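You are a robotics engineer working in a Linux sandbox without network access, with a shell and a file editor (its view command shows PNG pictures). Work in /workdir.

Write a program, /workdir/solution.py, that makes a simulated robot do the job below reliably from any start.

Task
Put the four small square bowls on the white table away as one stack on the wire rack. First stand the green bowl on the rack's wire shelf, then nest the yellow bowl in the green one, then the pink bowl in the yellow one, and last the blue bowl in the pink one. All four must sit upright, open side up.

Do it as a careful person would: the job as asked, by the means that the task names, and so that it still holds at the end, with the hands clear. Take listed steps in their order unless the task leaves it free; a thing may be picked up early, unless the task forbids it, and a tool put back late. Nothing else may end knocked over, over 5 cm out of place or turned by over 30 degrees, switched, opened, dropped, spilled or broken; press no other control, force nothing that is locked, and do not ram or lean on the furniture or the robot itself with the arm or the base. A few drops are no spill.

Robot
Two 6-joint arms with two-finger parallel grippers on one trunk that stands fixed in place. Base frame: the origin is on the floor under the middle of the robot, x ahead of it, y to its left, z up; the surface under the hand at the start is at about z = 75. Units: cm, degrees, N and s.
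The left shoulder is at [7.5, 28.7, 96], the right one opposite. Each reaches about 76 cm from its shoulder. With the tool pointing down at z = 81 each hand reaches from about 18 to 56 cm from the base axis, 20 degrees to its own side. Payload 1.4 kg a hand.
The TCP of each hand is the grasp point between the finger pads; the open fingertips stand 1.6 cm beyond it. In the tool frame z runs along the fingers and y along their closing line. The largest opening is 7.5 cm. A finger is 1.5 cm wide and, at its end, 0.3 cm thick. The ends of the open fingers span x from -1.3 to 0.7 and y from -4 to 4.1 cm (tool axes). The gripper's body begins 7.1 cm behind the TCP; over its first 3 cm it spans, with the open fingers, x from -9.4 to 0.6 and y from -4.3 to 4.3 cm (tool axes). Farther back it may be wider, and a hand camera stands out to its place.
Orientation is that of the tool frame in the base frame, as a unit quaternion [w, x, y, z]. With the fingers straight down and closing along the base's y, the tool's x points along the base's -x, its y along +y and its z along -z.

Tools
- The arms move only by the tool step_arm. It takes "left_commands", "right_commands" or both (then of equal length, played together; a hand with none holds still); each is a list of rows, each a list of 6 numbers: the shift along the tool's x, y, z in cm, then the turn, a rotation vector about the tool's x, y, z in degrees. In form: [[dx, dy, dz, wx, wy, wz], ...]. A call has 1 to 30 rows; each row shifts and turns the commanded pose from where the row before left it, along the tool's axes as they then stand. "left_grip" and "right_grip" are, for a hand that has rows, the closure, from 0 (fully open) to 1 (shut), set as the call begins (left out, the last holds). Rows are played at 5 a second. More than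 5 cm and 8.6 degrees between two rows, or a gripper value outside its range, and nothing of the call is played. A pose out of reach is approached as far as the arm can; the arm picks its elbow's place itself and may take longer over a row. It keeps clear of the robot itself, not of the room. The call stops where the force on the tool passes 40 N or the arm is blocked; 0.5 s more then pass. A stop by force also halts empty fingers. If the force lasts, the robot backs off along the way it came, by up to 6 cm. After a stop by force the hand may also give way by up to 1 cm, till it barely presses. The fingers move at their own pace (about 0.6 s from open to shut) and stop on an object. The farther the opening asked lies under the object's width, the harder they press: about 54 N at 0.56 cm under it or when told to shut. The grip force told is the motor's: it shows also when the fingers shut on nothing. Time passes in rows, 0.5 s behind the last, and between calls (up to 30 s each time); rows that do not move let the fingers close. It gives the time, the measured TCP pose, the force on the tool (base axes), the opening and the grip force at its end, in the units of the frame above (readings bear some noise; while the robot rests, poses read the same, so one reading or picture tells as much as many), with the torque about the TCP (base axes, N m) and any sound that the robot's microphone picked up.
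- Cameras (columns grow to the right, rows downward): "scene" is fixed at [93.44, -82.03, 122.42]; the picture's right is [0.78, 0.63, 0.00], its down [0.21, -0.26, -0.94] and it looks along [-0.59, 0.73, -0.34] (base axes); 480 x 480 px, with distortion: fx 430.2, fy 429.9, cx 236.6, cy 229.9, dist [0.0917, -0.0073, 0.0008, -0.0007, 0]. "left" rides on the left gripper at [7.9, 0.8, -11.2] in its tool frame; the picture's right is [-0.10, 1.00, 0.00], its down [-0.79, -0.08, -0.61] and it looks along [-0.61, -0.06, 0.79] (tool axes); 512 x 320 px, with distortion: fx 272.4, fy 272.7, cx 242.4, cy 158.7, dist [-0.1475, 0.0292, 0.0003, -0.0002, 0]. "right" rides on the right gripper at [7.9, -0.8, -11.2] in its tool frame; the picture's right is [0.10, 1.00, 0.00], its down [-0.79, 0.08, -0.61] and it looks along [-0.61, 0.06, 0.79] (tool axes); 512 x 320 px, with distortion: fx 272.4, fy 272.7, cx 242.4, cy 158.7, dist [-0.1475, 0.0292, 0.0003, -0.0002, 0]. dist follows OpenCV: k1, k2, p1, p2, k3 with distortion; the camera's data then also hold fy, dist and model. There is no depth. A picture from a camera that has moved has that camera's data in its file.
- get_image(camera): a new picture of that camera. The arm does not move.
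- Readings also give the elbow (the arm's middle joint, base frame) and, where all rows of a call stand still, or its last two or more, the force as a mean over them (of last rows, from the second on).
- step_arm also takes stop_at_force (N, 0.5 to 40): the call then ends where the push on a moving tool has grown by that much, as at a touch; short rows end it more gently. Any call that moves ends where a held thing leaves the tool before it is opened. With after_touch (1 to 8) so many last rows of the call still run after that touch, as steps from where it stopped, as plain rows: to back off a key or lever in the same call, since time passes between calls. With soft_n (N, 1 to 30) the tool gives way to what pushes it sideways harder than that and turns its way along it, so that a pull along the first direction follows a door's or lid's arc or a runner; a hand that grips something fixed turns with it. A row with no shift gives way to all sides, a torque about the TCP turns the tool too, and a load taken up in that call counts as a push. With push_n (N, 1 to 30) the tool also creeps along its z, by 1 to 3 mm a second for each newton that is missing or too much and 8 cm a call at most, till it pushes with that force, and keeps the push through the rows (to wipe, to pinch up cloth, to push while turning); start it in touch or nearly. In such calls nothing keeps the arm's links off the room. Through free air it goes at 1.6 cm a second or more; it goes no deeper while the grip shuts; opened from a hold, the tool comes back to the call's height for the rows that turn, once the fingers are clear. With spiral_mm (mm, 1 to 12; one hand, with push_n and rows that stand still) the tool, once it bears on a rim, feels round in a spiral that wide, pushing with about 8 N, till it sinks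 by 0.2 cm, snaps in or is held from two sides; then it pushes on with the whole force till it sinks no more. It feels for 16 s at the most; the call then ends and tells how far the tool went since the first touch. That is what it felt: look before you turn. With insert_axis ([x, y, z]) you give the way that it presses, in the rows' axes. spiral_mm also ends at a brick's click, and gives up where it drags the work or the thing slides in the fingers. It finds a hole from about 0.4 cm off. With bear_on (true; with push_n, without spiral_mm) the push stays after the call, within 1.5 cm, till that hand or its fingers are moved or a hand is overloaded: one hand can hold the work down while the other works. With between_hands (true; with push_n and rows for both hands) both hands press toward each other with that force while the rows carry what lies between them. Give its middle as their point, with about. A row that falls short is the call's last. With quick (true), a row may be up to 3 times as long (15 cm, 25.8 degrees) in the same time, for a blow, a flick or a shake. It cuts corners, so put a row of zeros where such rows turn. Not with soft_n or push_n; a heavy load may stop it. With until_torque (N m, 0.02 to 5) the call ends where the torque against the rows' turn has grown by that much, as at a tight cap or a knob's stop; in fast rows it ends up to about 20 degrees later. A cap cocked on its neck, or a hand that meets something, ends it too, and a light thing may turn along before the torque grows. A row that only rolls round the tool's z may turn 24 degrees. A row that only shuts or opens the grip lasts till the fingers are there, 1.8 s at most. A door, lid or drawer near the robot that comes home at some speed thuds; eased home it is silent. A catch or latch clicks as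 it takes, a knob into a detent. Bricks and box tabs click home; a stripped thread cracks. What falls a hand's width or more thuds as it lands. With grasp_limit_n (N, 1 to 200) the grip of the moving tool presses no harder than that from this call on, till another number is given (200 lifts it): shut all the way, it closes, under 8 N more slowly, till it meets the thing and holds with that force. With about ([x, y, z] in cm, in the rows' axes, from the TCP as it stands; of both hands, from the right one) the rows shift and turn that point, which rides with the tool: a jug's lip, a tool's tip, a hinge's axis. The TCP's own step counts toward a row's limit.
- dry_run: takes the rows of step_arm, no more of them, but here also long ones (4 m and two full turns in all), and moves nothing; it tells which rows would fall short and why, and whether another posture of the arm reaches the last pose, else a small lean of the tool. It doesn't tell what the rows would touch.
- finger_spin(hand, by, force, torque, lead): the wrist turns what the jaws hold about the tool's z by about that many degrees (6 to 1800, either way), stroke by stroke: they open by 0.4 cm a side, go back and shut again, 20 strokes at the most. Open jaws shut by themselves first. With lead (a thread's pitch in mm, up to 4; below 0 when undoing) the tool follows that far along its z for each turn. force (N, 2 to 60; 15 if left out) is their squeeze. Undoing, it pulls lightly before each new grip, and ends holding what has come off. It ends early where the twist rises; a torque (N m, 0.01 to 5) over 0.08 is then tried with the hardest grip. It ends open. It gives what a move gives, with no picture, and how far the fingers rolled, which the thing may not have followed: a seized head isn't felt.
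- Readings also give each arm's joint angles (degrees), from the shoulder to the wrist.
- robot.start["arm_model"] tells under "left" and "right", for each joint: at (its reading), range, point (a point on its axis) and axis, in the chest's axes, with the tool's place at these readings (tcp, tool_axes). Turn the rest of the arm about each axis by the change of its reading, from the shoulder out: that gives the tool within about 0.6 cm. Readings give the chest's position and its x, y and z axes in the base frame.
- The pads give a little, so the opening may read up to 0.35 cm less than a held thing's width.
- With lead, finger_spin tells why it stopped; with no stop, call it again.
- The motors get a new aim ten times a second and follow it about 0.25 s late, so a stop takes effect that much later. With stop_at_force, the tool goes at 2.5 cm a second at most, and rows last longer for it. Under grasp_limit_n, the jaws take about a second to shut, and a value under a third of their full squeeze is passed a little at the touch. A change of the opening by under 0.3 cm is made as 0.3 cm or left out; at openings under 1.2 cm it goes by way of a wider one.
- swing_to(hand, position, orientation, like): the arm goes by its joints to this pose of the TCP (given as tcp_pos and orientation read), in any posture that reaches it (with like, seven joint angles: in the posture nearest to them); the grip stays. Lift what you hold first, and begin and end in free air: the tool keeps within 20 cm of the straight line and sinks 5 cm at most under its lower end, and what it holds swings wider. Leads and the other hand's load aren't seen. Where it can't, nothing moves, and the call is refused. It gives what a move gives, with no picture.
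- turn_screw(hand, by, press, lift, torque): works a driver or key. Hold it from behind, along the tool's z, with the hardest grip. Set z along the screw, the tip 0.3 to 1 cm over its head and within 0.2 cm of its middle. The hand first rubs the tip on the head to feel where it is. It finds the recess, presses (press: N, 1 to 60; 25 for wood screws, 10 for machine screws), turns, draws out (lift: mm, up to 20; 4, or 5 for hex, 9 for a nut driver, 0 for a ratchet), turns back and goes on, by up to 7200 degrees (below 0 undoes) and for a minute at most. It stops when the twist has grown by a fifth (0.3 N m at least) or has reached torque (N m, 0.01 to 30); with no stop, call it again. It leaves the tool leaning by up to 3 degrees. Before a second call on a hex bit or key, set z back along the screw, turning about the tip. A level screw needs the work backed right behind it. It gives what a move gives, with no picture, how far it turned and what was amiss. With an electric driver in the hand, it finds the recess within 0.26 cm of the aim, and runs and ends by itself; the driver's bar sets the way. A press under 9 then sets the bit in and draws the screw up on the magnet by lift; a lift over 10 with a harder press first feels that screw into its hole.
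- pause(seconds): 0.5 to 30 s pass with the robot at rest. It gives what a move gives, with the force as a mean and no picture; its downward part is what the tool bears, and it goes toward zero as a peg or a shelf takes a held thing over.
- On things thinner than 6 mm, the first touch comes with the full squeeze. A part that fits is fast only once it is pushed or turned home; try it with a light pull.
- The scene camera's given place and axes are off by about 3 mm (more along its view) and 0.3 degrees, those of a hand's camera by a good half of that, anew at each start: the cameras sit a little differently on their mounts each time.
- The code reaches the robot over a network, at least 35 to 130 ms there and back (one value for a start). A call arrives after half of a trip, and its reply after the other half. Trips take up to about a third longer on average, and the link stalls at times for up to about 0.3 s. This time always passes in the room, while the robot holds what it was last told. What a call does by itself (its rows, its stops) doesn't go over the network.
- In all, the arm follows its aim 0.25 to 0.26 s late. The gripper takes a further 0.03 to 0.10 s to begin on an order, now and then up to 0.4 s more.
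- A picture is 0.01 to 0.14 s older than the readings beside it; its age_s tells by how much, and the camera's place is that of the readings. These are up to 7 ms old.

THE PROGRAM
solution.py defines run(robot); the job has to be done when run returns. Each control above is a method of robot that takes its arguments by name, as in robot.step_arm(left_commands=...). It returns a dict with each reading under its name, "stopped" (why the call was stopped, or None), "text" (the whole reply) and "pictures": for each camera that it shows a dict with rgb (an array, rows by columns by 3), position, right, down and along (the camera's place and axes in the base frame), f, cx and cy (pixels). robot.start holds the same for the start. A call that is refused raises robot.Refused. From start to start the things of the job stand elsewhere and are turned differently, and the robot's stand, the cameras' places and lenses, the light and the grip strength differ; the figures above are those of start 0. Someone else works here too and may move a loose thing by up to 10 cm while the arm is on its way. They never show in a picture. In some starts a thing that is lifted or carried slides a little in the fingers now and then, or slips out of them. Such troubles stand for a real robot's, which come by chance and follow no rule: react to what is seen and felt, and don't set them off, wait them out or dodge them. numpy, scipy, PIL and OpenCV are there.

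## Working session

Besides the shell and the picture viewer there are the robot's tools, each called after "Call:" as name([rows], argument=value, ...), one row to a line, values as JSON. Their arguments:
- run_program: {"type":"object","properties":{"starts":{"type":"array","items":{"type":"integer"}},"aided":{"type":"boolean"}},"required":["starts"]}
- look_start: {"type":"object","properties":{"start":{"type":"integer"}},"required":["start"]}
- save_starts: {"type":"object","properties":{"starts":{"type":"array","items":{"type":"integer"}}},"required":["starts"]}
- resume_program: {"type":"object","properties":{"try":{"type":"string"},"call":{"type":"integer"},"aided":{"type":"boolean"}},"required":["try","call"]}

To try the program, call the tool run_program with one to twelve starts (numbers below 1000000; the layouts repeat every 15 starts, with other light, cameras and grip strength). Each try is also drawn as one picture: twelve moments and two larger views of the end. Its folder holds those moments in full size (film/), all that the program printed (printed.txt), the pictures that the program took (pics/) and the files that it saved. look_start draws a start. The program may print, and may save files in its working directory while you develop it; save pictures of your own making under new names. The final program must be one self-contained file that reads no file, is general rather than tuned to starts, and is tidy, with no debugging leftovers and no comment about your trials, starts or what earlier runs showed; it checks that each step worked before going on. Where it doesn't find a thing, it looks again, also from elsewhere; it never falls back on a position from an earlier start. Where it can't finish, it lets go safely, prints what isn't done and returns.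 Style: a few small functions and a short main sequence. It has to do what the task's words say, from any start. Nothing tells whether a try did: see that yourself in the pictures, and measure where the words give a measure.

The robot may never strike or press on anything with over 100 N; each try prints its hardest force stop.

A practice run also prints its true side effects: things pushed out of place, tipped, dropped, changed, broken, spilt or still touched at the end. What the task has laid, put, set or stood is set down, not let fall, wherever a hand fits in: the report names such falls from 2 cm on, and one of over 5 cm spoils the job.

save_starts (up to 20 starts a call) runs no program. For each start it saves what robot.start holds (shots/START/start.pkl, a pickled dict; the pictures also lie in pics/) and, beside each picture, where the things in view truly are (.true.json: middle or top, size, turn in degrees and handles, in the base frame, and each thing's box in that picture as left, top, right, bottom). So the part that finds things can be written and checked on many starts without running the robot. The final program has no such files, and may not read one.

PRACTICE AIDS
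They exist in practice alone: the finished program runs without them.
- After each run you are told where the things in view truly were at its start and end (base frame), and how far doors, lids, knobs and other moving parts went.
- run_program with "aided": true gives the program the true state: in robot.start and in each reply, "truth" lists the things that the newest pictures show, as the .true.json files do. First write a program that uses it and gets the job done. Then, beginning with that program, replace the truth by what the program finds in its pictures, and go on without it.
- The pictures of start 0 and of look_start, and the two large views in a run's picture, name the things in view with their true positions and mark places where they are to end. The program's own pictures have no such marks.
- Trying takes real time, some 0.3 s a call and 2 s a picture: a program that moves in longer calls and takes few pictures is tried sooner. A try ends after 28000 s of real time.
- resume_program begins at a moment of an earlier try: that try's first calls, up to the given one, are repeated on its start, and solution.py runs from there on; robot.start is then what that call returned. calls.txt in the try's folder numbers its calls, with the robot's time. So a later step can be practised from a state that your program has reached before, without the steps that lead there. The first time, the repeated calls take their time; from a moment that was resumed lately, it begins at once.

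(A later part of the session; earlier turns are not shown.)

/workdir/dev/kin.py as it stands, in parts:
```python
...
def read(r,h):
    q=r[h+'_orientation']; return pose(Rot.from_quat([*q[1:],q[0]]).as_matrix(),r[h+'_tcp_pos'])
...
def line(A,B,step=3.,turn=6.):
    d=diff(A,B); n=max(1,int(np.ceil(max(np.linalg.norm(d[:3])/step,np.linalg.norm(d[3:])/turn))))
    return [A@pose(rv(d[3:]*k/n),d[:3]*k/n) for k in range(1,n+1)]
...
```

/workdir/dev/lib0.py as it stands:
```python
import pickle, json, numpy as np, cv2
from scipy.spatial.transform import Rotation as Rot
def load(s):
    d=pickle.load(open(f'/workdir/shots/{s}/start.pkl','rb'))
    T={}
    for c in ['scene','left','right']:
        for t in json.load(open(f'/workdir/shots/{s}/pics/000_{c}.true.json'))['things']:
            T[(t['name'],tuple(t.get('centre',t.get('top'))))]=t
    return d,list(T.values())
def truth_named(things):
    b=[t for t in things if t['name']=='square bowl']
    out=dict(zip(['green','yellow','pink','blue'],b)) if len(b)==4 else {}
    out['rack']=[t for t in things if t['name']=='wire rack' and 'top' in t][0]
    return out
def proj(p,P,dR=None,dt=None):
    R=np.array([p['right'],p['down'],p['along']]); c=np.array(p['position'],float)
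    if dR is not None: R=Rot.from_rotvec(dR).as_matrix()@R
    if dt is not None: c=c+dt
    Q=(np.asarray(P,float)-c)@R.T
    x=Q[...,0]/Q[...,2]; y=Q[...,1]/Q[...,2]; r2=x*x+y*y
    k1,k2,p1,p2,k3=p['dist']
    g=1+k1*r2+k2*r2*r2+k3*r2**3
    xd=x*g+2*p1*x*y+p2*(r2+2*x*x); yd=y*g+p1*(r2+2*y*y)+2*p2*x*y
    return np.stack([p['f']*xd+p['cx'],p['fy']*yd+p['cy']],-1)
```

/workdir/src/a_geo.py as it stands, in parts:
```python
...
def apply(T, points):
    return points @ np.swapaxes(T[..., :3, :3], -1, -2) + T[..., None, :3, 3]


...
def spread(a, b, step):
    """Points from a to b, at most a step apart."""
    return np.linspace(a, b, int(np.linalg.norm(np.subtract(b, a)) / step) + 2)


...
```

View /workdir/dev/z.png

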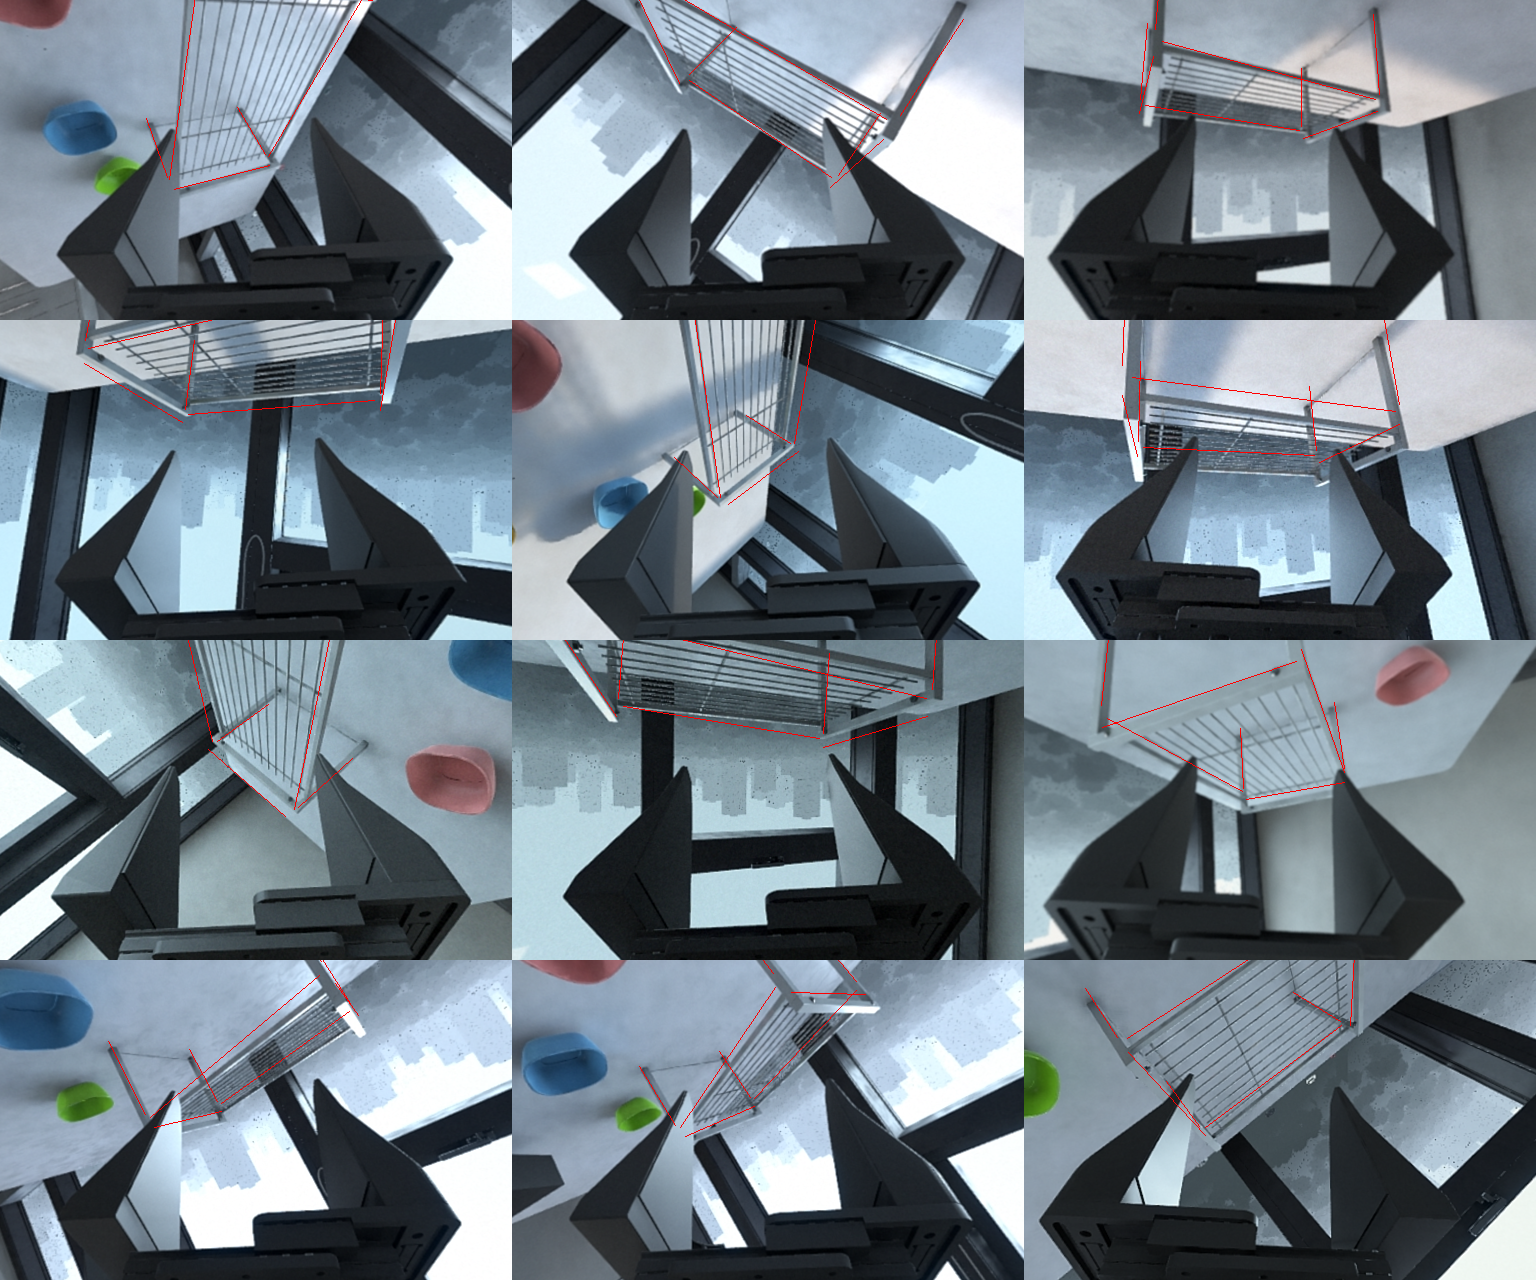

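```bash
cd /workdir; sed -n 6,12p runs/003_start29/calls.txt | cut -c1-400; cat > dev/t11.py <<'E'
import sys; sys.path.insert(0,'dev'); sys.path.insert(0,'src')
from lib0 import *; from kin import read
from a_geo import *
from PIL import Image, ImageDraw
tiles=[]
for s in (0,2,16):
    d,T=load(s); p=d['pictures']['scene']; im=Image.fromarray((255*(p['rgb']/255.)**.6).astype(np.uint8)); D=ImageDraw.Draw(im)
    C=np.array(list(itertools.product((-5,15),(-39,39),(79,85.2))))
    for a,b in itertools.combinations(C,2):
        if (a!=b).sum()==1: D.line(proj(p,spread(a,b,4)).ravel().tolist(),fill='red')
    tiles.append(im)
def finger(w,s): return np.array([(x,s*(w/2+t),z) for z,xs,tt in ((1.6,(-1,.65),.35),(-3,(-5,.65),2.1),(-5.7,(-9.4,.65),3.3),(-7,(-9.4,.65),3.3)) for x in xs for t in (0,tt)])
for s,h in ((0,'left'),(3,'right'),(8,'right')):
    d,T=load(s); p=d['pictures'][h]; im=Image.fromarray(p['rgb']); D=ImageDraw.Draw(im); H=read(d,h)
    for P in (finger(7.5,1),finger(7.5,-1),np.array(list(itertools.product((-9.4,.65),(-4.3,4.3),(-6,-9))))):
        uv=proj(p,apply(H,P)); D.polygon(cv2.convexHull(uv.astype(np.float32)).ravel().tolist(),outline='red')
    tiles.append(im)
M=Image.new('RGB',(1536,800))
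for i,t in enumerate(tiles): M.paste(t,(512*(i%3),480*(i//3)))
M.save('dev/z.png')
E
python3 dev/t11.py
```

```text
6 3.1 s dry_run
7 4.6 s step_arm
8 5.7 s pause
9 5.7 s get_image
10 6.9 s step_arm
11 7.9 s pause
12 8.0 s get_image
```

View /workdir/dev/z.png

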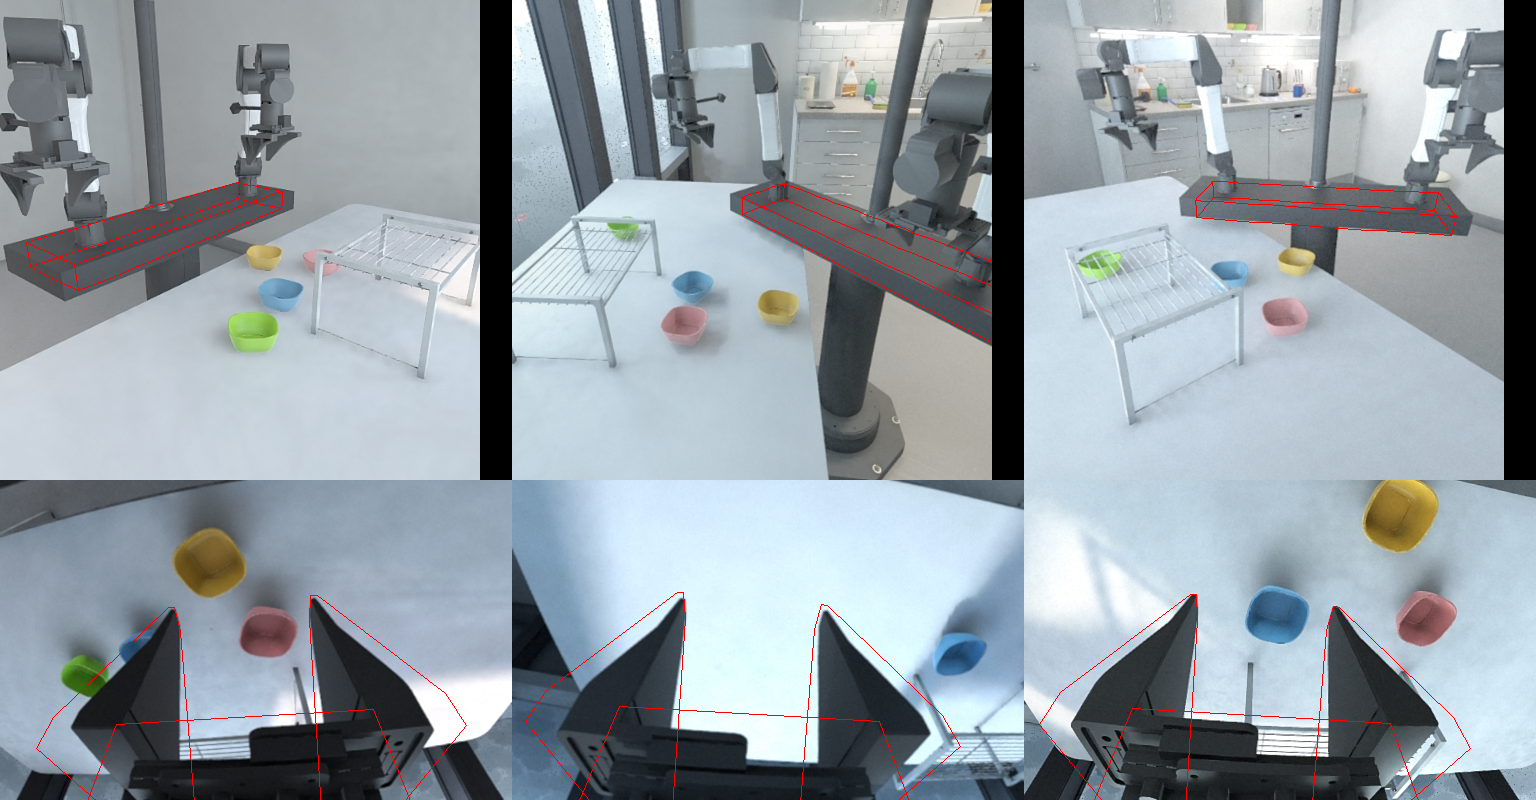

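```bash
cd /workdir; ls -R dev src | head -60; cat src/a_geo.py
```

```text
dev:
cal.pkl
exp1.py
exp2.py
ik.py
kin.py
lib0.py
m1.png
m2.png
m3.png
m4.png
mont.py
obs.pkl
rack1.py
rack2.py
seg.py
summ.py
t1.py
t10.py
t11.py
t2.py
t3.py
t4.py
t5.py
t6.py
t7.py
t8.py
t9.py
z.png

src:
a_geo.py
"""Stack the four square bowls on the wire rack: green, then yellow, pink and blue nested in it.

The bowls are wider than the jaws open, so each is pinched by the middle of one wall. The scene camera tells roughly
where things are; every grasp and every release is aimed and checked with the camera of the hand that does it.
Lengths are in cm, angles in degrees, and poses are 4 x 4 matrices (or arrays of them).
"""
import itertools
from dataclasses import dataclass

import cv2
import numpy as np
from scipy import ndimage
from scipy.optimize import least_squares
from scipy.spatial.transform import Rotation

ORDER = ("green", "yellow", "pink", "blue")
TABLE = 75.0
SHELF = TABLE + 14.9
RIM = 4.4             # a bowl's height
WALL_SLOPE = 15.0
NEST = 1.1            # how much higher a nested bowl stands than the one that holds it
# A bowl's outside as rings: height, half width, exponent of the rounded square.
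BOWL_RINGS = [(4.4, 4.60, 2.8), (4.2, 4.65, 2.8), (3.0, 4.35, 2.9), (2.0, 4.05, 2.95),
              (1.3, 3.69, 3.5), (0.7, 3.19, 4.1), (0.35, 2.73, 4.4), (0.0, 2.15, 4.4)]
# The rack's bars from the middle of its footprint: one end, the other end, thickness.
RACK_BARS = ([((x, y, 0.5), (x, y, 14.0), 1.15) for x in (-15.75, 15.75) for y in (-9.95, 9.95)]
             + [((x, -9.5, 16.55), (x, 9.5, 16.55), 1.1) for x in (-15.75, 15.75)]
             + [((-15, y, 15.0), (15, y, 15.0), 0.8) for y in (-9.9, 9.9)])
RACK_WIRES = [((-13, y, 14.8), (13, y, 14.8), 0.0) for y in (-6.6, -3.3, 0, 3.3, 6.6)]


class Trouble(Exception):
    """A step did not work."""


# ---------------------------------------------------------------- geometry

def pose(position=(0, 0, 0), rotvec=(0, 0, 0)):
    """The pose, or array of poses, with this position and rotation vector."""
    position, rotvec = np.broadcast_arrays(np.asarray(position, float), np.asarray(rotvec, float))
    T = np.zeros(position.shape[:-1] + (4, 4))
    T[..., :3, :3] = Rotation.from_rotvec(rotvec.reshape(-1, 3).copy(), degrees=True).as_matrix().reshape(T.shape[:-2] + (3, 3))
    T[..., :3, 3] = position
    T[..., 3, 3] = 1
    return T


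def upright(x, y, z, yaw):
    x, y, z, yaw = np.broadcast_arrays(x, y, z, yaw)
    return pose(np.stack([x, y, z], -1), yaw[..., None] * [0, 0, 1])


def apply(T, points):
    return points @ np.swapaxes(T[..., :3, :3], -1, -2) + T[..., None, :3, 3]


def between(A, B):
    """The shift and turn, along A's axes, that lead from pose A to pose B."""
    D = np.linalg.inv(A) @ B
    return np.concatenate([D[..., :3, 3], Rotation.from_matrix(D[..., :3, :3]).as_rotvec(degrees=True)], -1)


def yaw_of(T):
    return np.degrees(np.arctan2(T[1, 0] - T[0, 1], T[0, 0] + T[1, 1]))


def tilt_of(T):
    return np.degrees(np.arccos(np.clip(T[..., 2, 2], -1, 1)))


def ring(height, half, exponent, count):
    a = np.linspace(0, 2 * np.pi, count, endpoint=False)
    r = half / (np.abs(np.cos(a)) ** exponent + np.abs(np.sin(a)) ** exponent) ** (1 / exponent)
    return np.stack([r * np.cos(a), r * np.sin(a), np.full(count, height)], 1)


def spread(a, b, step):
    """Points from a to b, at most a step apart."""
    return np.linspace(a, b, int(np.linalg.norm(np.subtract(b, a)) / step) + 2)


BOWL = np.vstack([ring(*r, 56) for r in BOWL_RINGS])
```

```bash
cd /workdir; cat dev/kin.py dev/ik.py dev/seg.py dev/lib0.py
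```

```text
import numpy as np
from scipy.spatial.transform import Rotation as Rot
def pose(R,p):
    T=np.eye(4); T[:3,:3]=R; T[:3,3]=p; return T
def rv(v): return Rot.from_rotvec(v,degrees=True).as_matrix()
def tool(yaw,pitch,p,lean=0,roll=0):
    R=rv([0,0,yaw])@rv([0,-pitch,0])@rv([lean,0,0])@np.diag([-1.,1,-1])@rv([0,0,roll])
    return pose(R,p)
def read(r,h):
    q=r[h+'_orientation']; return pose(Rot.from_quat([*q[1:],q[0]]).as_matrix(),r[h+'_tcp_pos'])
def diff(A,B):
    D=np.linalg.inv(A)@B; return np.r_[D[:3,3],Rot.from_matrix(D[:3,:3]).as_rotvec(degrees=True)]
def line(A,B,step=3.,turn=6.):
    d=diff(A,B); n=max(1,int(np.ceil(max(np.linalg.norm(d[:3])/step,np.linalg.norm(d[3:])/turn))))
    return [A@pose(rv(d[3:]*k/n),d[:3]*k/n) for k in range(1,n+1)]
def rows(A,path):
    out=[]
    for T in path: out.append(diff(A,T).tolist()); A=T
    return out

class Chain:
    """Forward and closed-form inverse kinematics of one arm, from the start's arm model."""
    USED=[0,1,3,4,5,6]
    def __init__(self,start,hand):
        m=start['arm_model'][hand]; C=np.array(start['chest axes'],float).T; c=np.array(start['chest position'],float)
        self.at=np.array(m['at'])[self.USED]; self.lo,self.hi=np.array(m['range'])[self.USED].T
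        self.axis=np.array(m['axis'])[self.USED]@C.T; self.axis/=np.linalg.norm(self.axis,axis=1,keepdims=True)
        self.point=np.array(m['point'])[self.USED]@C.T+c
        self.T0=pose(Rot.from_matrix(C@np.array(m['tool_axes']).T).as_matrix(),C@m['tcp']+c)
    def links(self,q):
        G=np.eye(4); out=[]
        for a,p,d in zip(self.axis,self.point,np.asarray(q)-self.at):
            R=rv(a*d); G=G@pose(R,p-R@p); out.append(G)
        return out
    def fk(self,q): return self.links(q)[-1]@self.T0
import numpy as np
from kin import pose, rv, Rot, Chain
class Arm(Chain):
    def __init__(self,start,hand):
        super().__init__(start,hand)
        a,p=self.axis,self.point; self.base=p[0]
        az=np.arctan2(-a[1,0],a[1,1]); radial=np.array([np.cos(az),np.sin(az),0])
        t=np.linalg.lstsq(np.c_[a[4],-a[5]],p[5]-p[4],rcond=None)[0]; wrist=p[5]+t[1]*a[5]
        self.wrist=self.T0[:3,:3].T@(wrist-self.T0[:3,3])
        flat=[np.array([(x-self.base)@radial,x[2]]) for x in (p[1],p[2],p[3],wrist)]
        self.shoulder=flat[0]; self.length=np.linalg.norm(np.diff(flat,axis=0),axis=1)
        self.sign=np.array([a[0,2],1,1,1,-a[4]@radial,a[5]@self.T0[:3,2]]); self.sign=np.sign(self.sign)
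        self.zero=np.zeros(6); self.zero=self.at-self.ik(self.T0)[0]
    def ik(self,T):
        """joint angles and how far (cm) the arm is from full stretch"""
        R=T[...,:3,:3]; w=T[...,:3,3]+R@self.wrist-[*self.base[:2],0]
        az=np.arctan2(w[...,1],w[...,0]); c,s=np.cos(az)[...,None],np.sin(az)[...,None]
        rx,ry,rz=c*R[...,0,:]+s*R[...,1,:],c*R[...,1,:]-s*R[...,0,:],R[...,2,:]
        pitch=np.arctan2(rx[...,2],rz[...,2])%(2*np.pi); lean=-np.arcsin(np.clip(ry[...,2],-1,1)); roll=np.arctan2(ry[...,0],ry[...,1])
        l1,l2,l3=self.length
        u=np.hypot(w[...,0],w[...,1])-l3*np.sin(pitch)-self.shoulder[0]; v=w[...,2]-l3*np.cos(pitch)-self.shoulder[1]
        d=np.hypot(u,v); bend=np.arccos(np.clip((d*d-l1*l1-l2*l2)/(2*l1*l2),-1,1))
        up=np.arctan2(u,v)-np.arctan2(l2*np.sin(bend),l1+l2*np.cos(bend))
        return np.degrees(np.stack([az,up,bend,pitch-up-bend,lean,roll],-1))*self.sign+self.zero,l1+l2-d
import numpy as np, cv2
from scipy import ndimage as ndi
HUES={'green':(-107,22,.42),'yellow':(-71,16,.35),'pink':(3,22,.20),'blue':(152,18,.27)}
def balance(rgb):
    im=cv2.GaussianBlur(rgb.astype(np.float32),(0,0),0.7)+4
    a=np.log(im[...,0]/im[...,1]); b=np.log(im[...,2]/im[...,1]); v=im.mean(-1)
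    ok=(v>np.percentile(v,50))&(v<245)&(np.hypot(a+.1,b-.08)<.25)
    a0,b0=(np.median(a[ok]),np.median(b[ok])) if ok.sum()>500 else (-.1,.08)
    return im/np.exp([a0,0,b0]).astype(np.float32),a-a0,b-b0,v
def masks(rgb):
    im,a,b,v=balance(rgb)
    ang=np.degrees(np.arctan2(b,a)); sat=np.hypot(a,b); out={}
    for c,(h,w,s) in HUES.items():
        m=(np.abs((ang-h+180)%360-180)<w)&(sat>s)&(sat*v>9)
        out[c]=cv2.morphologyEx(m.astype(np.uint8),cv2.MORPH_OPEN,np.ones((2,2),np.uint8),anchor=(0,0)) if False else ndi.binary_opening(m,np.ones((2,2)))
    return im,out
def outline(im,m):
    """subpixel points of the mask's edge, their outward normals, and the colour outside"""
    sm=cv2.GaussianBlur(m.astype(np.float32),(0,0),1.5)
    cs,_=cv2.findContours(m.astype(np.uint8),cv2.RETR_EXTERNAL,cv2.CHAIN_APPROX_NONE)
    p=np.vstack([c[:,0] for c in cs]).astype(float)
    H,W=m.shape
    p=p[(p[:,0]>3)&(p[:,0]<W-4)&(p[:,1]>3)&(p[:,1]<H-4)]
    gy,gx=np.gradient(sm); i=(p[:,1].astype(int),p[:,0].astype(int))
    n=-np.stack([gx[i],gy[i]],1); n/=np.linalg.norm(n,axis=1,keepdims=True)+1e-9
    t=np.arange(-3,3.51,.5); q=(p[:,None]+t[:,None]*n[:,None]).astype(np.float32)
    prof=cv2.remap(im,q[...,0],q[...,1],cv2.INTER_LINEAR,borderMode=cv2.BORDER_REPLICATE)
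    ch=prof-0.85*prof.mean(-1,keepdims=True)
    ci,co=ch[:,:3].mean(1),ch[:,-3:].mean(1); d=ci-co
    al=np.einsum('nkc,nc->nk',ch-co[:,None],d)/((d*d).sum(1)[:,None]+1e-6)
    s=t[2]+ (np.clip(al[:,2:-2],0,1).sum(1)-.5)*.5
    return p+s[:,None]*n,n,prof[:,-3:].mean(1),prof[:,:3].mean(1)
import pickle, json, numpy as np, cv2
from scipy.spatial.transform import Rotation as Rot
def load(s):
    d=pickle.load(open(f'/workdir/shots/{s}/start.pkl','rb'))
    T={}
    for c in ['scene','left','right']:
        for t in json.load(open(f'/workdir/shots/{s}/pics/000_{c}.true.json'))['things']:
            T[(t['name'],tuple(t.get('centre',t.get('top'))))]=t
    return d,list(T.values())
def truth_named(things):
    b=[t for t in things if t['name']=='square bowl']
    out=dict(zip(['green','yellow','pink','blue'],b)) if len(b)==4 else {}
    out['rack']=[t for t in things if t['name']=='wire rack' and 'top' in t][0]
    return out
def proj(p,P,dR=None,dt=None):
    R=np.array([p['right'],p['down'],p['along']]); c=np.array(p['position'],float)
    if dR is not None: R=Rot.from_rotvec(dR).as_matrix()@R
    if dt is not None: c=c+dt
    Q=(np.asarray(P,float)-c)@R.T
    x=Q[...,0]/Q[...,2]; y=Q[...,1]/Q[...,2]; r2=x*x+y*y
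    k1,k2,p1,p2,k3=p['dist']
    g=1+k1*r2+k2*r2*r2+k3*r2**3
    xd=x*g+2*p1*x*y+p2*(r2+2*x*x); yd=y*g+p1*(r2+2*y*y)+2*p2*x*y
    return np.stack([p['f']*xd+p['cx'],p['fy']*yd+p['cy']],-1)
```

```bash
cd /workdir; cat dev/rack1.py dev/t9.py dev/t5.py; cat solution.py
```

```text
import sys,glob,os,time; sys.path.insert(0,'dev'); sys.path.insert(0,'src')
from lib0 import load,truth_named
from a_geo import *
class Pic:
    def __init__(s,p):
        s.rgb=p['rgb']; s.T=np.eye(4); s.T[:3,:3]=Rotation.from_matrix(np.c_[p['right'],p['down'],p['along']]).as_matrix(); s.T[:3,3]=p['position']
        K=np.array([[p['f'],0,p['cx']],[0,p.get('fy',p['f']),p['cy']],[0,0,1]]); H,W=s.rgb.shape[:2]
        s.f=p['f']; s.c=np.array([p['cx'],p['cy']])
        Kn=K.copy(); Kn[1,1]=s.f
        mx,my=cv2.initUndistortRectifyMap(K,np.array(p['dist'],float),None,Kn,(W,H),cv2.CV_32FC1)
        s.im=cv2.remap(s.rgb,mx,my,cv2.INTER_CUBIC,borderMode=cv2.BORDER_REPLICATE)
    def project(s,P,T=None):
        Q=apply(np.linalg.inv(s.T if T is None else T),P); return s.f*Q[...,:2]/np.maximum(Q[...,2:],1)+s.c
NB=16
def edge_maps(im,reach):
    g=np.log(cv2.GaussianBlur(im.astype(np.float32).mean(-1),(0,0),.7)+20); gy,gx=np.gradient(g); maps=[]
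    for a in np.arange(NB)*np.pi/NB:
        k=np.zeros((15,15),np.float32); t=np.linspace(-6,6,40); np.add.at(k,(np.rint(7+t*np.sin(a)).astype(int),np.rint(7+t*np.cos(a)).astype(int)),1/40)
        maps.append(np.abs(cv2.filter2D(gy*np.float32(np.cos(a))-gx*np.float32(np.sin(a)),-1,k)))
    maps=np.array(maps); best=maps.max(0)
    maps=maps*(maps/(best+1e-6))**4
    maps=np.maximum(maps-2*np.median(best),0); maps=maps/(maps+.015)
    return np.array([cv2.dilate(m,np.ones((reach,reach),np.uint8)) for m in maps])
def samples(bars,step):
    P=[];D=[]
    for a,b,w in bars:
        p=spread(a,b,step); P.append(p); D.append(np.tile((p[-1]-p[0])/np.linalg.norm(p[-1]-p[0]),(len(p),1)))
    return np.vstack(P),np.vstack(D)
P1,D1=samples(RACK_BARS,4.5); P2,D2=samples(RACK_WIRES,9); P=np.vstack([P1,P2]); Dr=np.vstack([D1,D2])
def score(pic,maps,T):
    uv=pic.project(apply(T,P)); d=pic.project(apply(T,P+Dr))-uv; H,W=maps.shape[1:]
    b=np.rint(np.arctan2(d[...,1],d[...,0])*NB/np.pi).astype(int)%NB; u,v=np.rint(uv[...,0]).astype(int),np.rint(uv[...,1]).astype(int)
    ok=(u>=0)&(u<W)&(v>=0)&(v<H); u=u.clip(0,W-1); v=v.clip(0,H-1)
    val=maps[b,v,u]-.5*maps[(b+NB//4)%NB,v,u]/2-.5*maps[(b-NB//4)%NB,v,u]/2
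    return np.where(ok,val,.15).mean(-1)
if __name__=='__main__':
  for s in sorted(int(os.path.basename(p)) for p in glob.glob('shots/*')):
    d,T=load(s); r=truth_named(T)['rack']; pic=Pic(d['pictures']['scene']); t0=time.time()
    m=edge_maps(pic.im,9); x,y=[a.ravel() for a in np.meshgrid(np.arange(24,95,2.),np.arange(-80,81,2.))]
    C=np.vstack([np.c_[x,y,0*x+yaw,score(pic,m,upright(x,y,TABLE,yaw))] for yaw in range(0,180,6)])
    m=edge_maps(pic.im,3); out=[]
    C=C[np.argsort(-C[:,3])[:3000]]
    for i in range(12):
        c=C[0]; C=C[(np.hypot(*(C[:,:2]-c[:2]).T)>4)|(np.abs((C[:,2]-c[2]+90)%180-90)>12)]
        g=c[:3]+np.array(list(itertools.product(np.arange(-2.5,2.6,.5),np.arange(-2.5,2.6,.5),np.arange(-6,6.1,1.5))))
        sc=score(pic,m,upright(g[:,0],g[:,1],TABLE,g[:,2])); out.append([*g[sc.argmax()],sc.max(),i])
        if not len(C): break
    out=np.array(sorted(out,key=lambda o:-o[3])); b=out[0]; far=[o for o in out if np.hypot(*(o[:2]-b[:2]))>4 or abs((o[2]-b[2]+90)%180-90)>10]
    print(s,np.round(b[:2]-r['top'][:2],1),(b[2]-r['yaw']+90)%180-90,'score %.2f next %.2f rank %d t %.1f'%(b[3],far[0][3],b[4],time.time()-t0))
import sys; sys.path.insert(0,'dev')
from lib0 import *; from kin import *; from ik import *
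np.set_printoptions(linewidth=220,suppress=True,precision=2)
d,T=load(0); rng=np.random.default_rng(0)
for h in ('left','right'):
    A=Arm(d,h); print(A.wrist,A.length,A.shoulder,A.sign,A.zero)
    for i in range(3):
        q=rng.uniform([-50,0,30,-40,50,-110],[50,60,120,60,130,110]); print(q,A.ik(A.fk(q))[0]-q)
SL=15
def grasp(flip,phi,depth=1.9):
    n=rv([0,SL,0])@[1.,0,0]; dn=rv([0,SL,0])@[0,0,-1.]
    y=flip*n; R=np.c_[np.cross(y,dn),y,dn]@rv([0,-phi,0])
    tip=np.array([4.52,0,4.4])+depth*dn
    return pose(R,tip-R@[-.15,0,1.6])
print(grasp(1,20))
PH=np.arange(-20,66,5)
def Z(a): return pose(rv([0,0,a]),[0,0,0])
G=np.array([[grasp(f,p) for p in PH] for f in (1,-1)]); K=np.array([Z(90*k) for k in range(4)])
def marg(A,Tb,lift=5):
    Tt=(Tb@K)[:,None,None]@G; m=[]
    for dz in (0,lift):
        T2=Tt.copy(); T2[...,2,3]+=dz
        q,sl=A.ik(T2); m.append(np.minimum(np.minimum(q-A.lo,A.hi-q).min(-1)/4,sl))
    return np.minimum(*m).max(0)
for s in [0,1,2,3,4,5,6,7,8,9,10,11,12,28,29]:
    d,T=load(s); N=truth_named(T); AA={h:Arm(d,h) for h in ('left','right')}
    pk={c:{h:marg(AA[h],pose(rv([0,0,N[c]['yaw']]),[*N[c]['centre'][:2],75])) for h in AA} for c in ['green','yellow','pink','blue']}
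    def rng_(m): 
        ok=(m>1).any(0); return f'{PH[ok].min()}..{PH[ok].max()}' if ok.any() else '-'
    print(s,'pick',{c:[rng_(pk[c][h]) for h in AA] for c in pk})
    r=N['rack']; best=[]
    for u in (-7.5,-4,0,4,7.5):
      for v in (-3.5,0,3.5):
        for yaw in range(0,90,10):
            p=np.array(r['top'])+rv([0,0,r['yaw']])@[u,v,0]; need=[]
            for i,c in enumerate(pk):
                Tb=pose(rv([0,0,yaw]),p+[0,0,1.2*i]); b=(99,'-')
                for h in AA:
                    ok=(np.minimum(marg(AA[h],Tb),pk[c][h])>1).any(0)
                    if ok.any(): b=min(b,(int(max(PH[ok].min(),0)),h[0]))
                need.append(b)
            best.append((max(n[0] for n in need),sum(n[0] for n in need),u,v,yaw,[(int(a),b) for a,b in need]))
    print('    ',min(best))
import sys; sys.path.insert(0,'dev')
from lib0 import *; from seg import *; from kin import *
from scipy.optimize import least_squares
np.set_printoptions(linewidth=200,suppress=True,precision=2)
Z=np.array([4.4,4.2,3,2,1.3,.7,.35,0]); Wd=[4.6,4.64,4.34,4.05,3.69,3.19,2.73,2.15]; Nn=np.interp(Z,[.35,2,4.4],[4.4,2.94,2.78])
th=np.linspace(0,2*np.pi,96,endpoint=False)
U=np.stack([np.cos(np.linspace(0,2*np.pi,120,endpoint=False)),np.sin(np.linspace(0,2*np.pi,120,endpoint=False))],1)
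B=np.vstack([np.stack([(r:=wi/(np.abs(np.cos(th))**ni+np.abs(np.sin(th))**ni)**(1/ni))*np.cos(th),r*np.sin(th),0*th+z],1) for z,wi,ni in zip(Z,Wd,Nn)])
def truecam(p,N):
    im,M=masks(p['rgb']); E=[]
    for col in M:
        lab,n=ndi.label(M[col])
        if not n or col not in N: continue
        sz=np.bincount(lab.ravel())[1:]; m=ndi.binary_fill_holes(lab==1+sz.argmax())
        if m.sum()<500: continue
        e,nr,co,ci=outline(im,m); ok=co.mean(1)>.55*np.percentile(im.mean(-1),70)
        if ok.sum()<60: continue
        t=N[col]; E.append((e[ok][::2],Rot.from_euler('z',t['yaw'],degrees=True).apply(B)+[*t['centre'][:2],75]))
    if len(E)<2: return None
    def res(x): return np.r_[np.hstack([(e@U.T-(proj(p,P,x[:3],x[3:])@U.T).max(0)).max(1)+.1 for e,P in E]),x[3:]*.3]
    x=least_squares(res,np.zeros(6),x_scale=[.01]*3+[1]*3,loss='soft_l1',f_scale=3).x
    s=least_squares(res,x,x_scale=[.01]*3+[1]*3,loss='cauchy',f_scale=.5)
    R0=np.array([p['right'],p['down'],p['along']]); R=Rot.from_rotvec(s.x[:3]).as_matrix()@R0
    cov=np.linalg.inv(s.jac.T@s.jac)*.5**2*4
    return pose(R.T,p['position']+s.x[3:]),pose(R0.T,p['position']),len(E),np.median(np.abs(s.fun)),cov
if __name__=='__main__':
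    st,log=pickle.load(open(sys.argv[1],'rb')); N=truth_named(st['truth'])
    for L in log:
        h=L['h']; r=L['r']; ch=Chain(st,h); q=np.array(r[h+'_joint angles'])[ch.USED]; T=read(r,h)
        o=truecam(L['pic'],N)
        if o is None: continue
        Ct,Cr,n,e,cov=o; Tt=Ct@np.linalg.inv(Cr)@T
        print(L['tag'],h[0],n,round(e,2),'q',q,'fk',diff(T,ch.fk(q))[:3],'dp',Tt[:3,3]-T[:3,3],'drot(tool)',diff(T,Tt)[3:],'sd',np.sqrt(np.diag(cov)[3:]).max().round(2))
import numpy as np
from scipy.spatial.transform import Rotation as Rot
def pose(R,p):
    T=np.eye(4); T[:3,:3]=R; T[:3,3]=p; return T
def rv(v): return Rot.from_rotvec(v,degrees=True).as_matrix()
def tool(yaw,pitch,p,lean=0,roll=0):
    R=rv([0,0,yaw])@rv([0,-pitch,0])@rv([lean,0,0])@np.diag([-1.,1,-1])@rv([0,0,roll])
    return pose(R,p)
def read(r,h):
    q=r[h+'_orientation']; return pose(Rot.from_quat([*q[1:],q[0]]).as_matrix(),r[h+'_tcp_pos'])
def diff(A,B):
    D=np.linalg.inv(A)@B; return np.r_[D[:3,3],Rot.from_matrix(D[:3,:3]).as_rotvec(degrees=True)]
def line(A,B,step=3.,turn=6.):
    d=diff(A,B); n=max(1,int(np.ceil(max(np.linalg.norm(d[:3])/step,np.linalg.norm(d[3:])/turn))))
    return [A@pose(rv(d[3:]*k/n),d[:3]*k/n) for k in range(1,n+1)]
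def rows(A,path):
    out=[]
    for T in path: out.append(diff(A,T).tolist()); A=T
    return out

class Chain:
    """Forward and closed-form inverse kinematics of one arm, from the start's arm model."""
    USED=[0,1,3,4,5,6]
    def __init__(self,start,hand):
        m=start['arm_model'][hand]; C=np.array(start['chest axes'],float).T; c=np.array(start['chest position'],float)
        self.at=np.array(m['at'])[self.USED]; self.lo,self.hi=np.array(m['range'])[self.USED].T
        self.axis=np.array(m['axis'])[self.USED]@C.T; self.axis/=np.linalg.norm(self.axis,axis=1,keepdims=True)
        self.point=np.array(m['point'])[self.USED]@C.T+c
        self.T0=pose(Rot.from_matrix(C@np.array(m['tool_axes']).T).as_matrix(),C@m['tcp']+c)
    def links(self,q):
        G=np.eye(4); out=[]
        for a,p,d in zip(self.axis,self.point,np.asarray(q)-self.at):
            R=rv(a*d); G=G@pose(R,p-R@p); out.append(G)
        return out
    def fk(self,q): return self.links(q)[-1]@self.T0
import numpy as np
class Arm(Chain):
    def __init__(self,start,hand):
        super().__init__(start,hand)
        a,p=self.axis,self.point; self.base=p[0]
        az=np.arctan2(-a[1,0],a[1,1]); radial=np.array([np.cos(az),np.sin(az),0])
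        t=np.linalg.lstsq(np.c_[a[4],-a[5]],p[5]-p[4],rcond=None)[0]; wrist=p[5]+t[1]*a[5]
        self.wrist=self.T0[:3,:3].T@(wrist-self.T0[:3,3])
        flat=[np.array([(x-self.base)@radial,x[2]]) for x in (p[1],p[2],p[3],wrist)]
        self.shoulder=flat[0]; self.length=np.linalg.norm(np.diff(flat,axis=0),axis=1)
        self.sign=np.array([a[0,2],1,1,1,-a[4]@radial,a[5]@self.T0[:3,2]]); self.sign=np.sign(self.sign)
        self.zero=np.zeros(6); self.zero=self.at-self.ik(self.T0)[0]
    def ik(self,T):
        """joint angles and how far (cm) the arm is from full stretch"""
        R=T[...,:3,:3]; w=T[...,:3,3]+R@self.wrist-[*self.base[:2],0]
        az=np.arctan2(w[...,1],w[...,0]); c,s=np.cos(az)[...,None],np.sin(az)[...,None]
        rx,ry,rz=c*R[...,0,:]+s*R[...,1,:],c*R[...,1,:]-s*R[...,0,:],R[...,2,:]
        pitch=np.arctan2(rx[...,2],rz[...,2])%(2*np.pi); lean=-np.arcsin(np.clip(ry[...,2],-1,1)); roll=np.arctan2(ry[...,0],ry[...,1])
        l1,l2,l3=self.length
        u=np.hypot(w[...,0],w[...,1])-l3*np.sin(pitch)-self.shoulder[0]; v=w[...,2]-l3*np.cos(pitch)-self.shoulder[1]
        d=np.hypot(u,v); bend=np.arccos(np.clip((d*d-l1*l1-l2*l2)/(2*l1*l2),-1,1))
        up=np.arctan2(u,v)-np.arctan2(l2*np.sin(bend),l1+l2*np.cos(bend))
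        return np.degrees(np.stack([az,up,bend,pitch-up-bend,lean,roll],-1))*self.sign+self.zero,l1+l2-d
import pickle
def run(robot):
    log=[]; st=robot.start; rng=np.random.default_rng(1)
    th=st['truth']; bowls=np.array([t['centre'] for t in th if t['name']=='square bowl']); rack=[t for t in th if t['name']=='wire rack' and 'top' in t][0]
    arms={h:Arm(st,h) for h in ('left','right')}; cmd={h:read(st,h) for h in arms}
    def ok(A,T):
        q,s=A.ik(T); return s>.5 and (q>A.lo+3).all() and (q<A.hi-3).all()
    def go(h,T,tag,pic=True):
        A=arms[h]; q0,q1=A.ik(cmd[h])[0],A.ik(T)[0]
        n=1
        while True:
            path=[A.fk(q0+(q1-q0)*k/n) for k in range(1,n+1)]; R=np.array(rows(cmd[h],path))
            if np.linalg.norm(R[:,:3],axis=1).max()<4 and np.linalg.norm(R[:,3:],axis=1).max()<8: break
            n+=1
        for i in range(0,len(R),30): r=robot.step_arm(**{h+'_commands':R[i:i+30].tolist()})
        cmd[h]=T; M=read(r,h); q=np.array(r[h+'_joint angles'])[A.USED]
        print(tag,h,'t',r['t'],'slack',round(float(A.ik(T)[1]),1),'err',np.round(M[:3,3]-T[:3,3],2),np.round(diff(T,M)[3:],1),'dq',np.round(q-q1,1),'F',r[h+'_force'],r['stopped'],[k for k in r if 'short' in k])
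        if pic:
            r=robot.pause(seconds=0.5); p=robot.get_image(camera=h)
            log.append(dict(tag=tag,h=h,cmd=T,r={k:v for k,v in r.items() if k!='pictures'},pic=p['pictures'][h],truth=p.get('truth')))
    for h,s in (('left',1),('right',-1)):
        T=cmd[h].copy(); T[2,3]=102; go(h,T,'up',False)
        r=robot.swing_to(hand=h,position=T[:3,3].tolist(),orientation=np.roll(Rot.from_matrix(T[:3,:3]).as_quat(),1).tolist()); print('swing',r['t'],np.round(read(r,h)[:3,3]-T[:3,3],2),r['stopped'])
        go(h,tool(s*40,15,(26,s*47,104)),'park',False)
    for h,s in (('left',1),('right',-1)):
        A=arms[h]; V=[]
        for tag,target,cnt in (('bowls',bowls[1:].mean(0),9),('rack',np.array(rack['top']),5)):
            got=0
            for it in range(20000):
                az=np.degrees(np.arctan2(*(target-A.base)[1::-1]))
                T=tool(az+rng.uniform(-25,25),rng.uniform(-5,55),(0,0,0),rng.uniform(-15,15),rng.uniform(-100,100)*(rng.random()<.6))
                a=np.radians(rng.uniform(18,28)); v=T[:3,:3]@[-np.sin(a),0,np.cos(a)]
                T[:3,3]=target-v*rng.uniform(24,45)-T[:3,:3]@[7.9,0,-11.2]
                if not ok(A,T) or T[2,3]<100 or T[2,3]>115 or T[0,3]<25 or s*T[1,3]<-12 and h=='left': continue
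                V.append((tag,T)); got+=1
                if got==cnt: break
        for tag,T in V: go(h,T,tag)
        go(h,tool(s*40,15,(26,s*47,104)),'park',False)
    p=robot.get_image(camera='scene')
    pickle.dump((st,log,p['pictures']['scene']),open('log.pkl','wb'))
```

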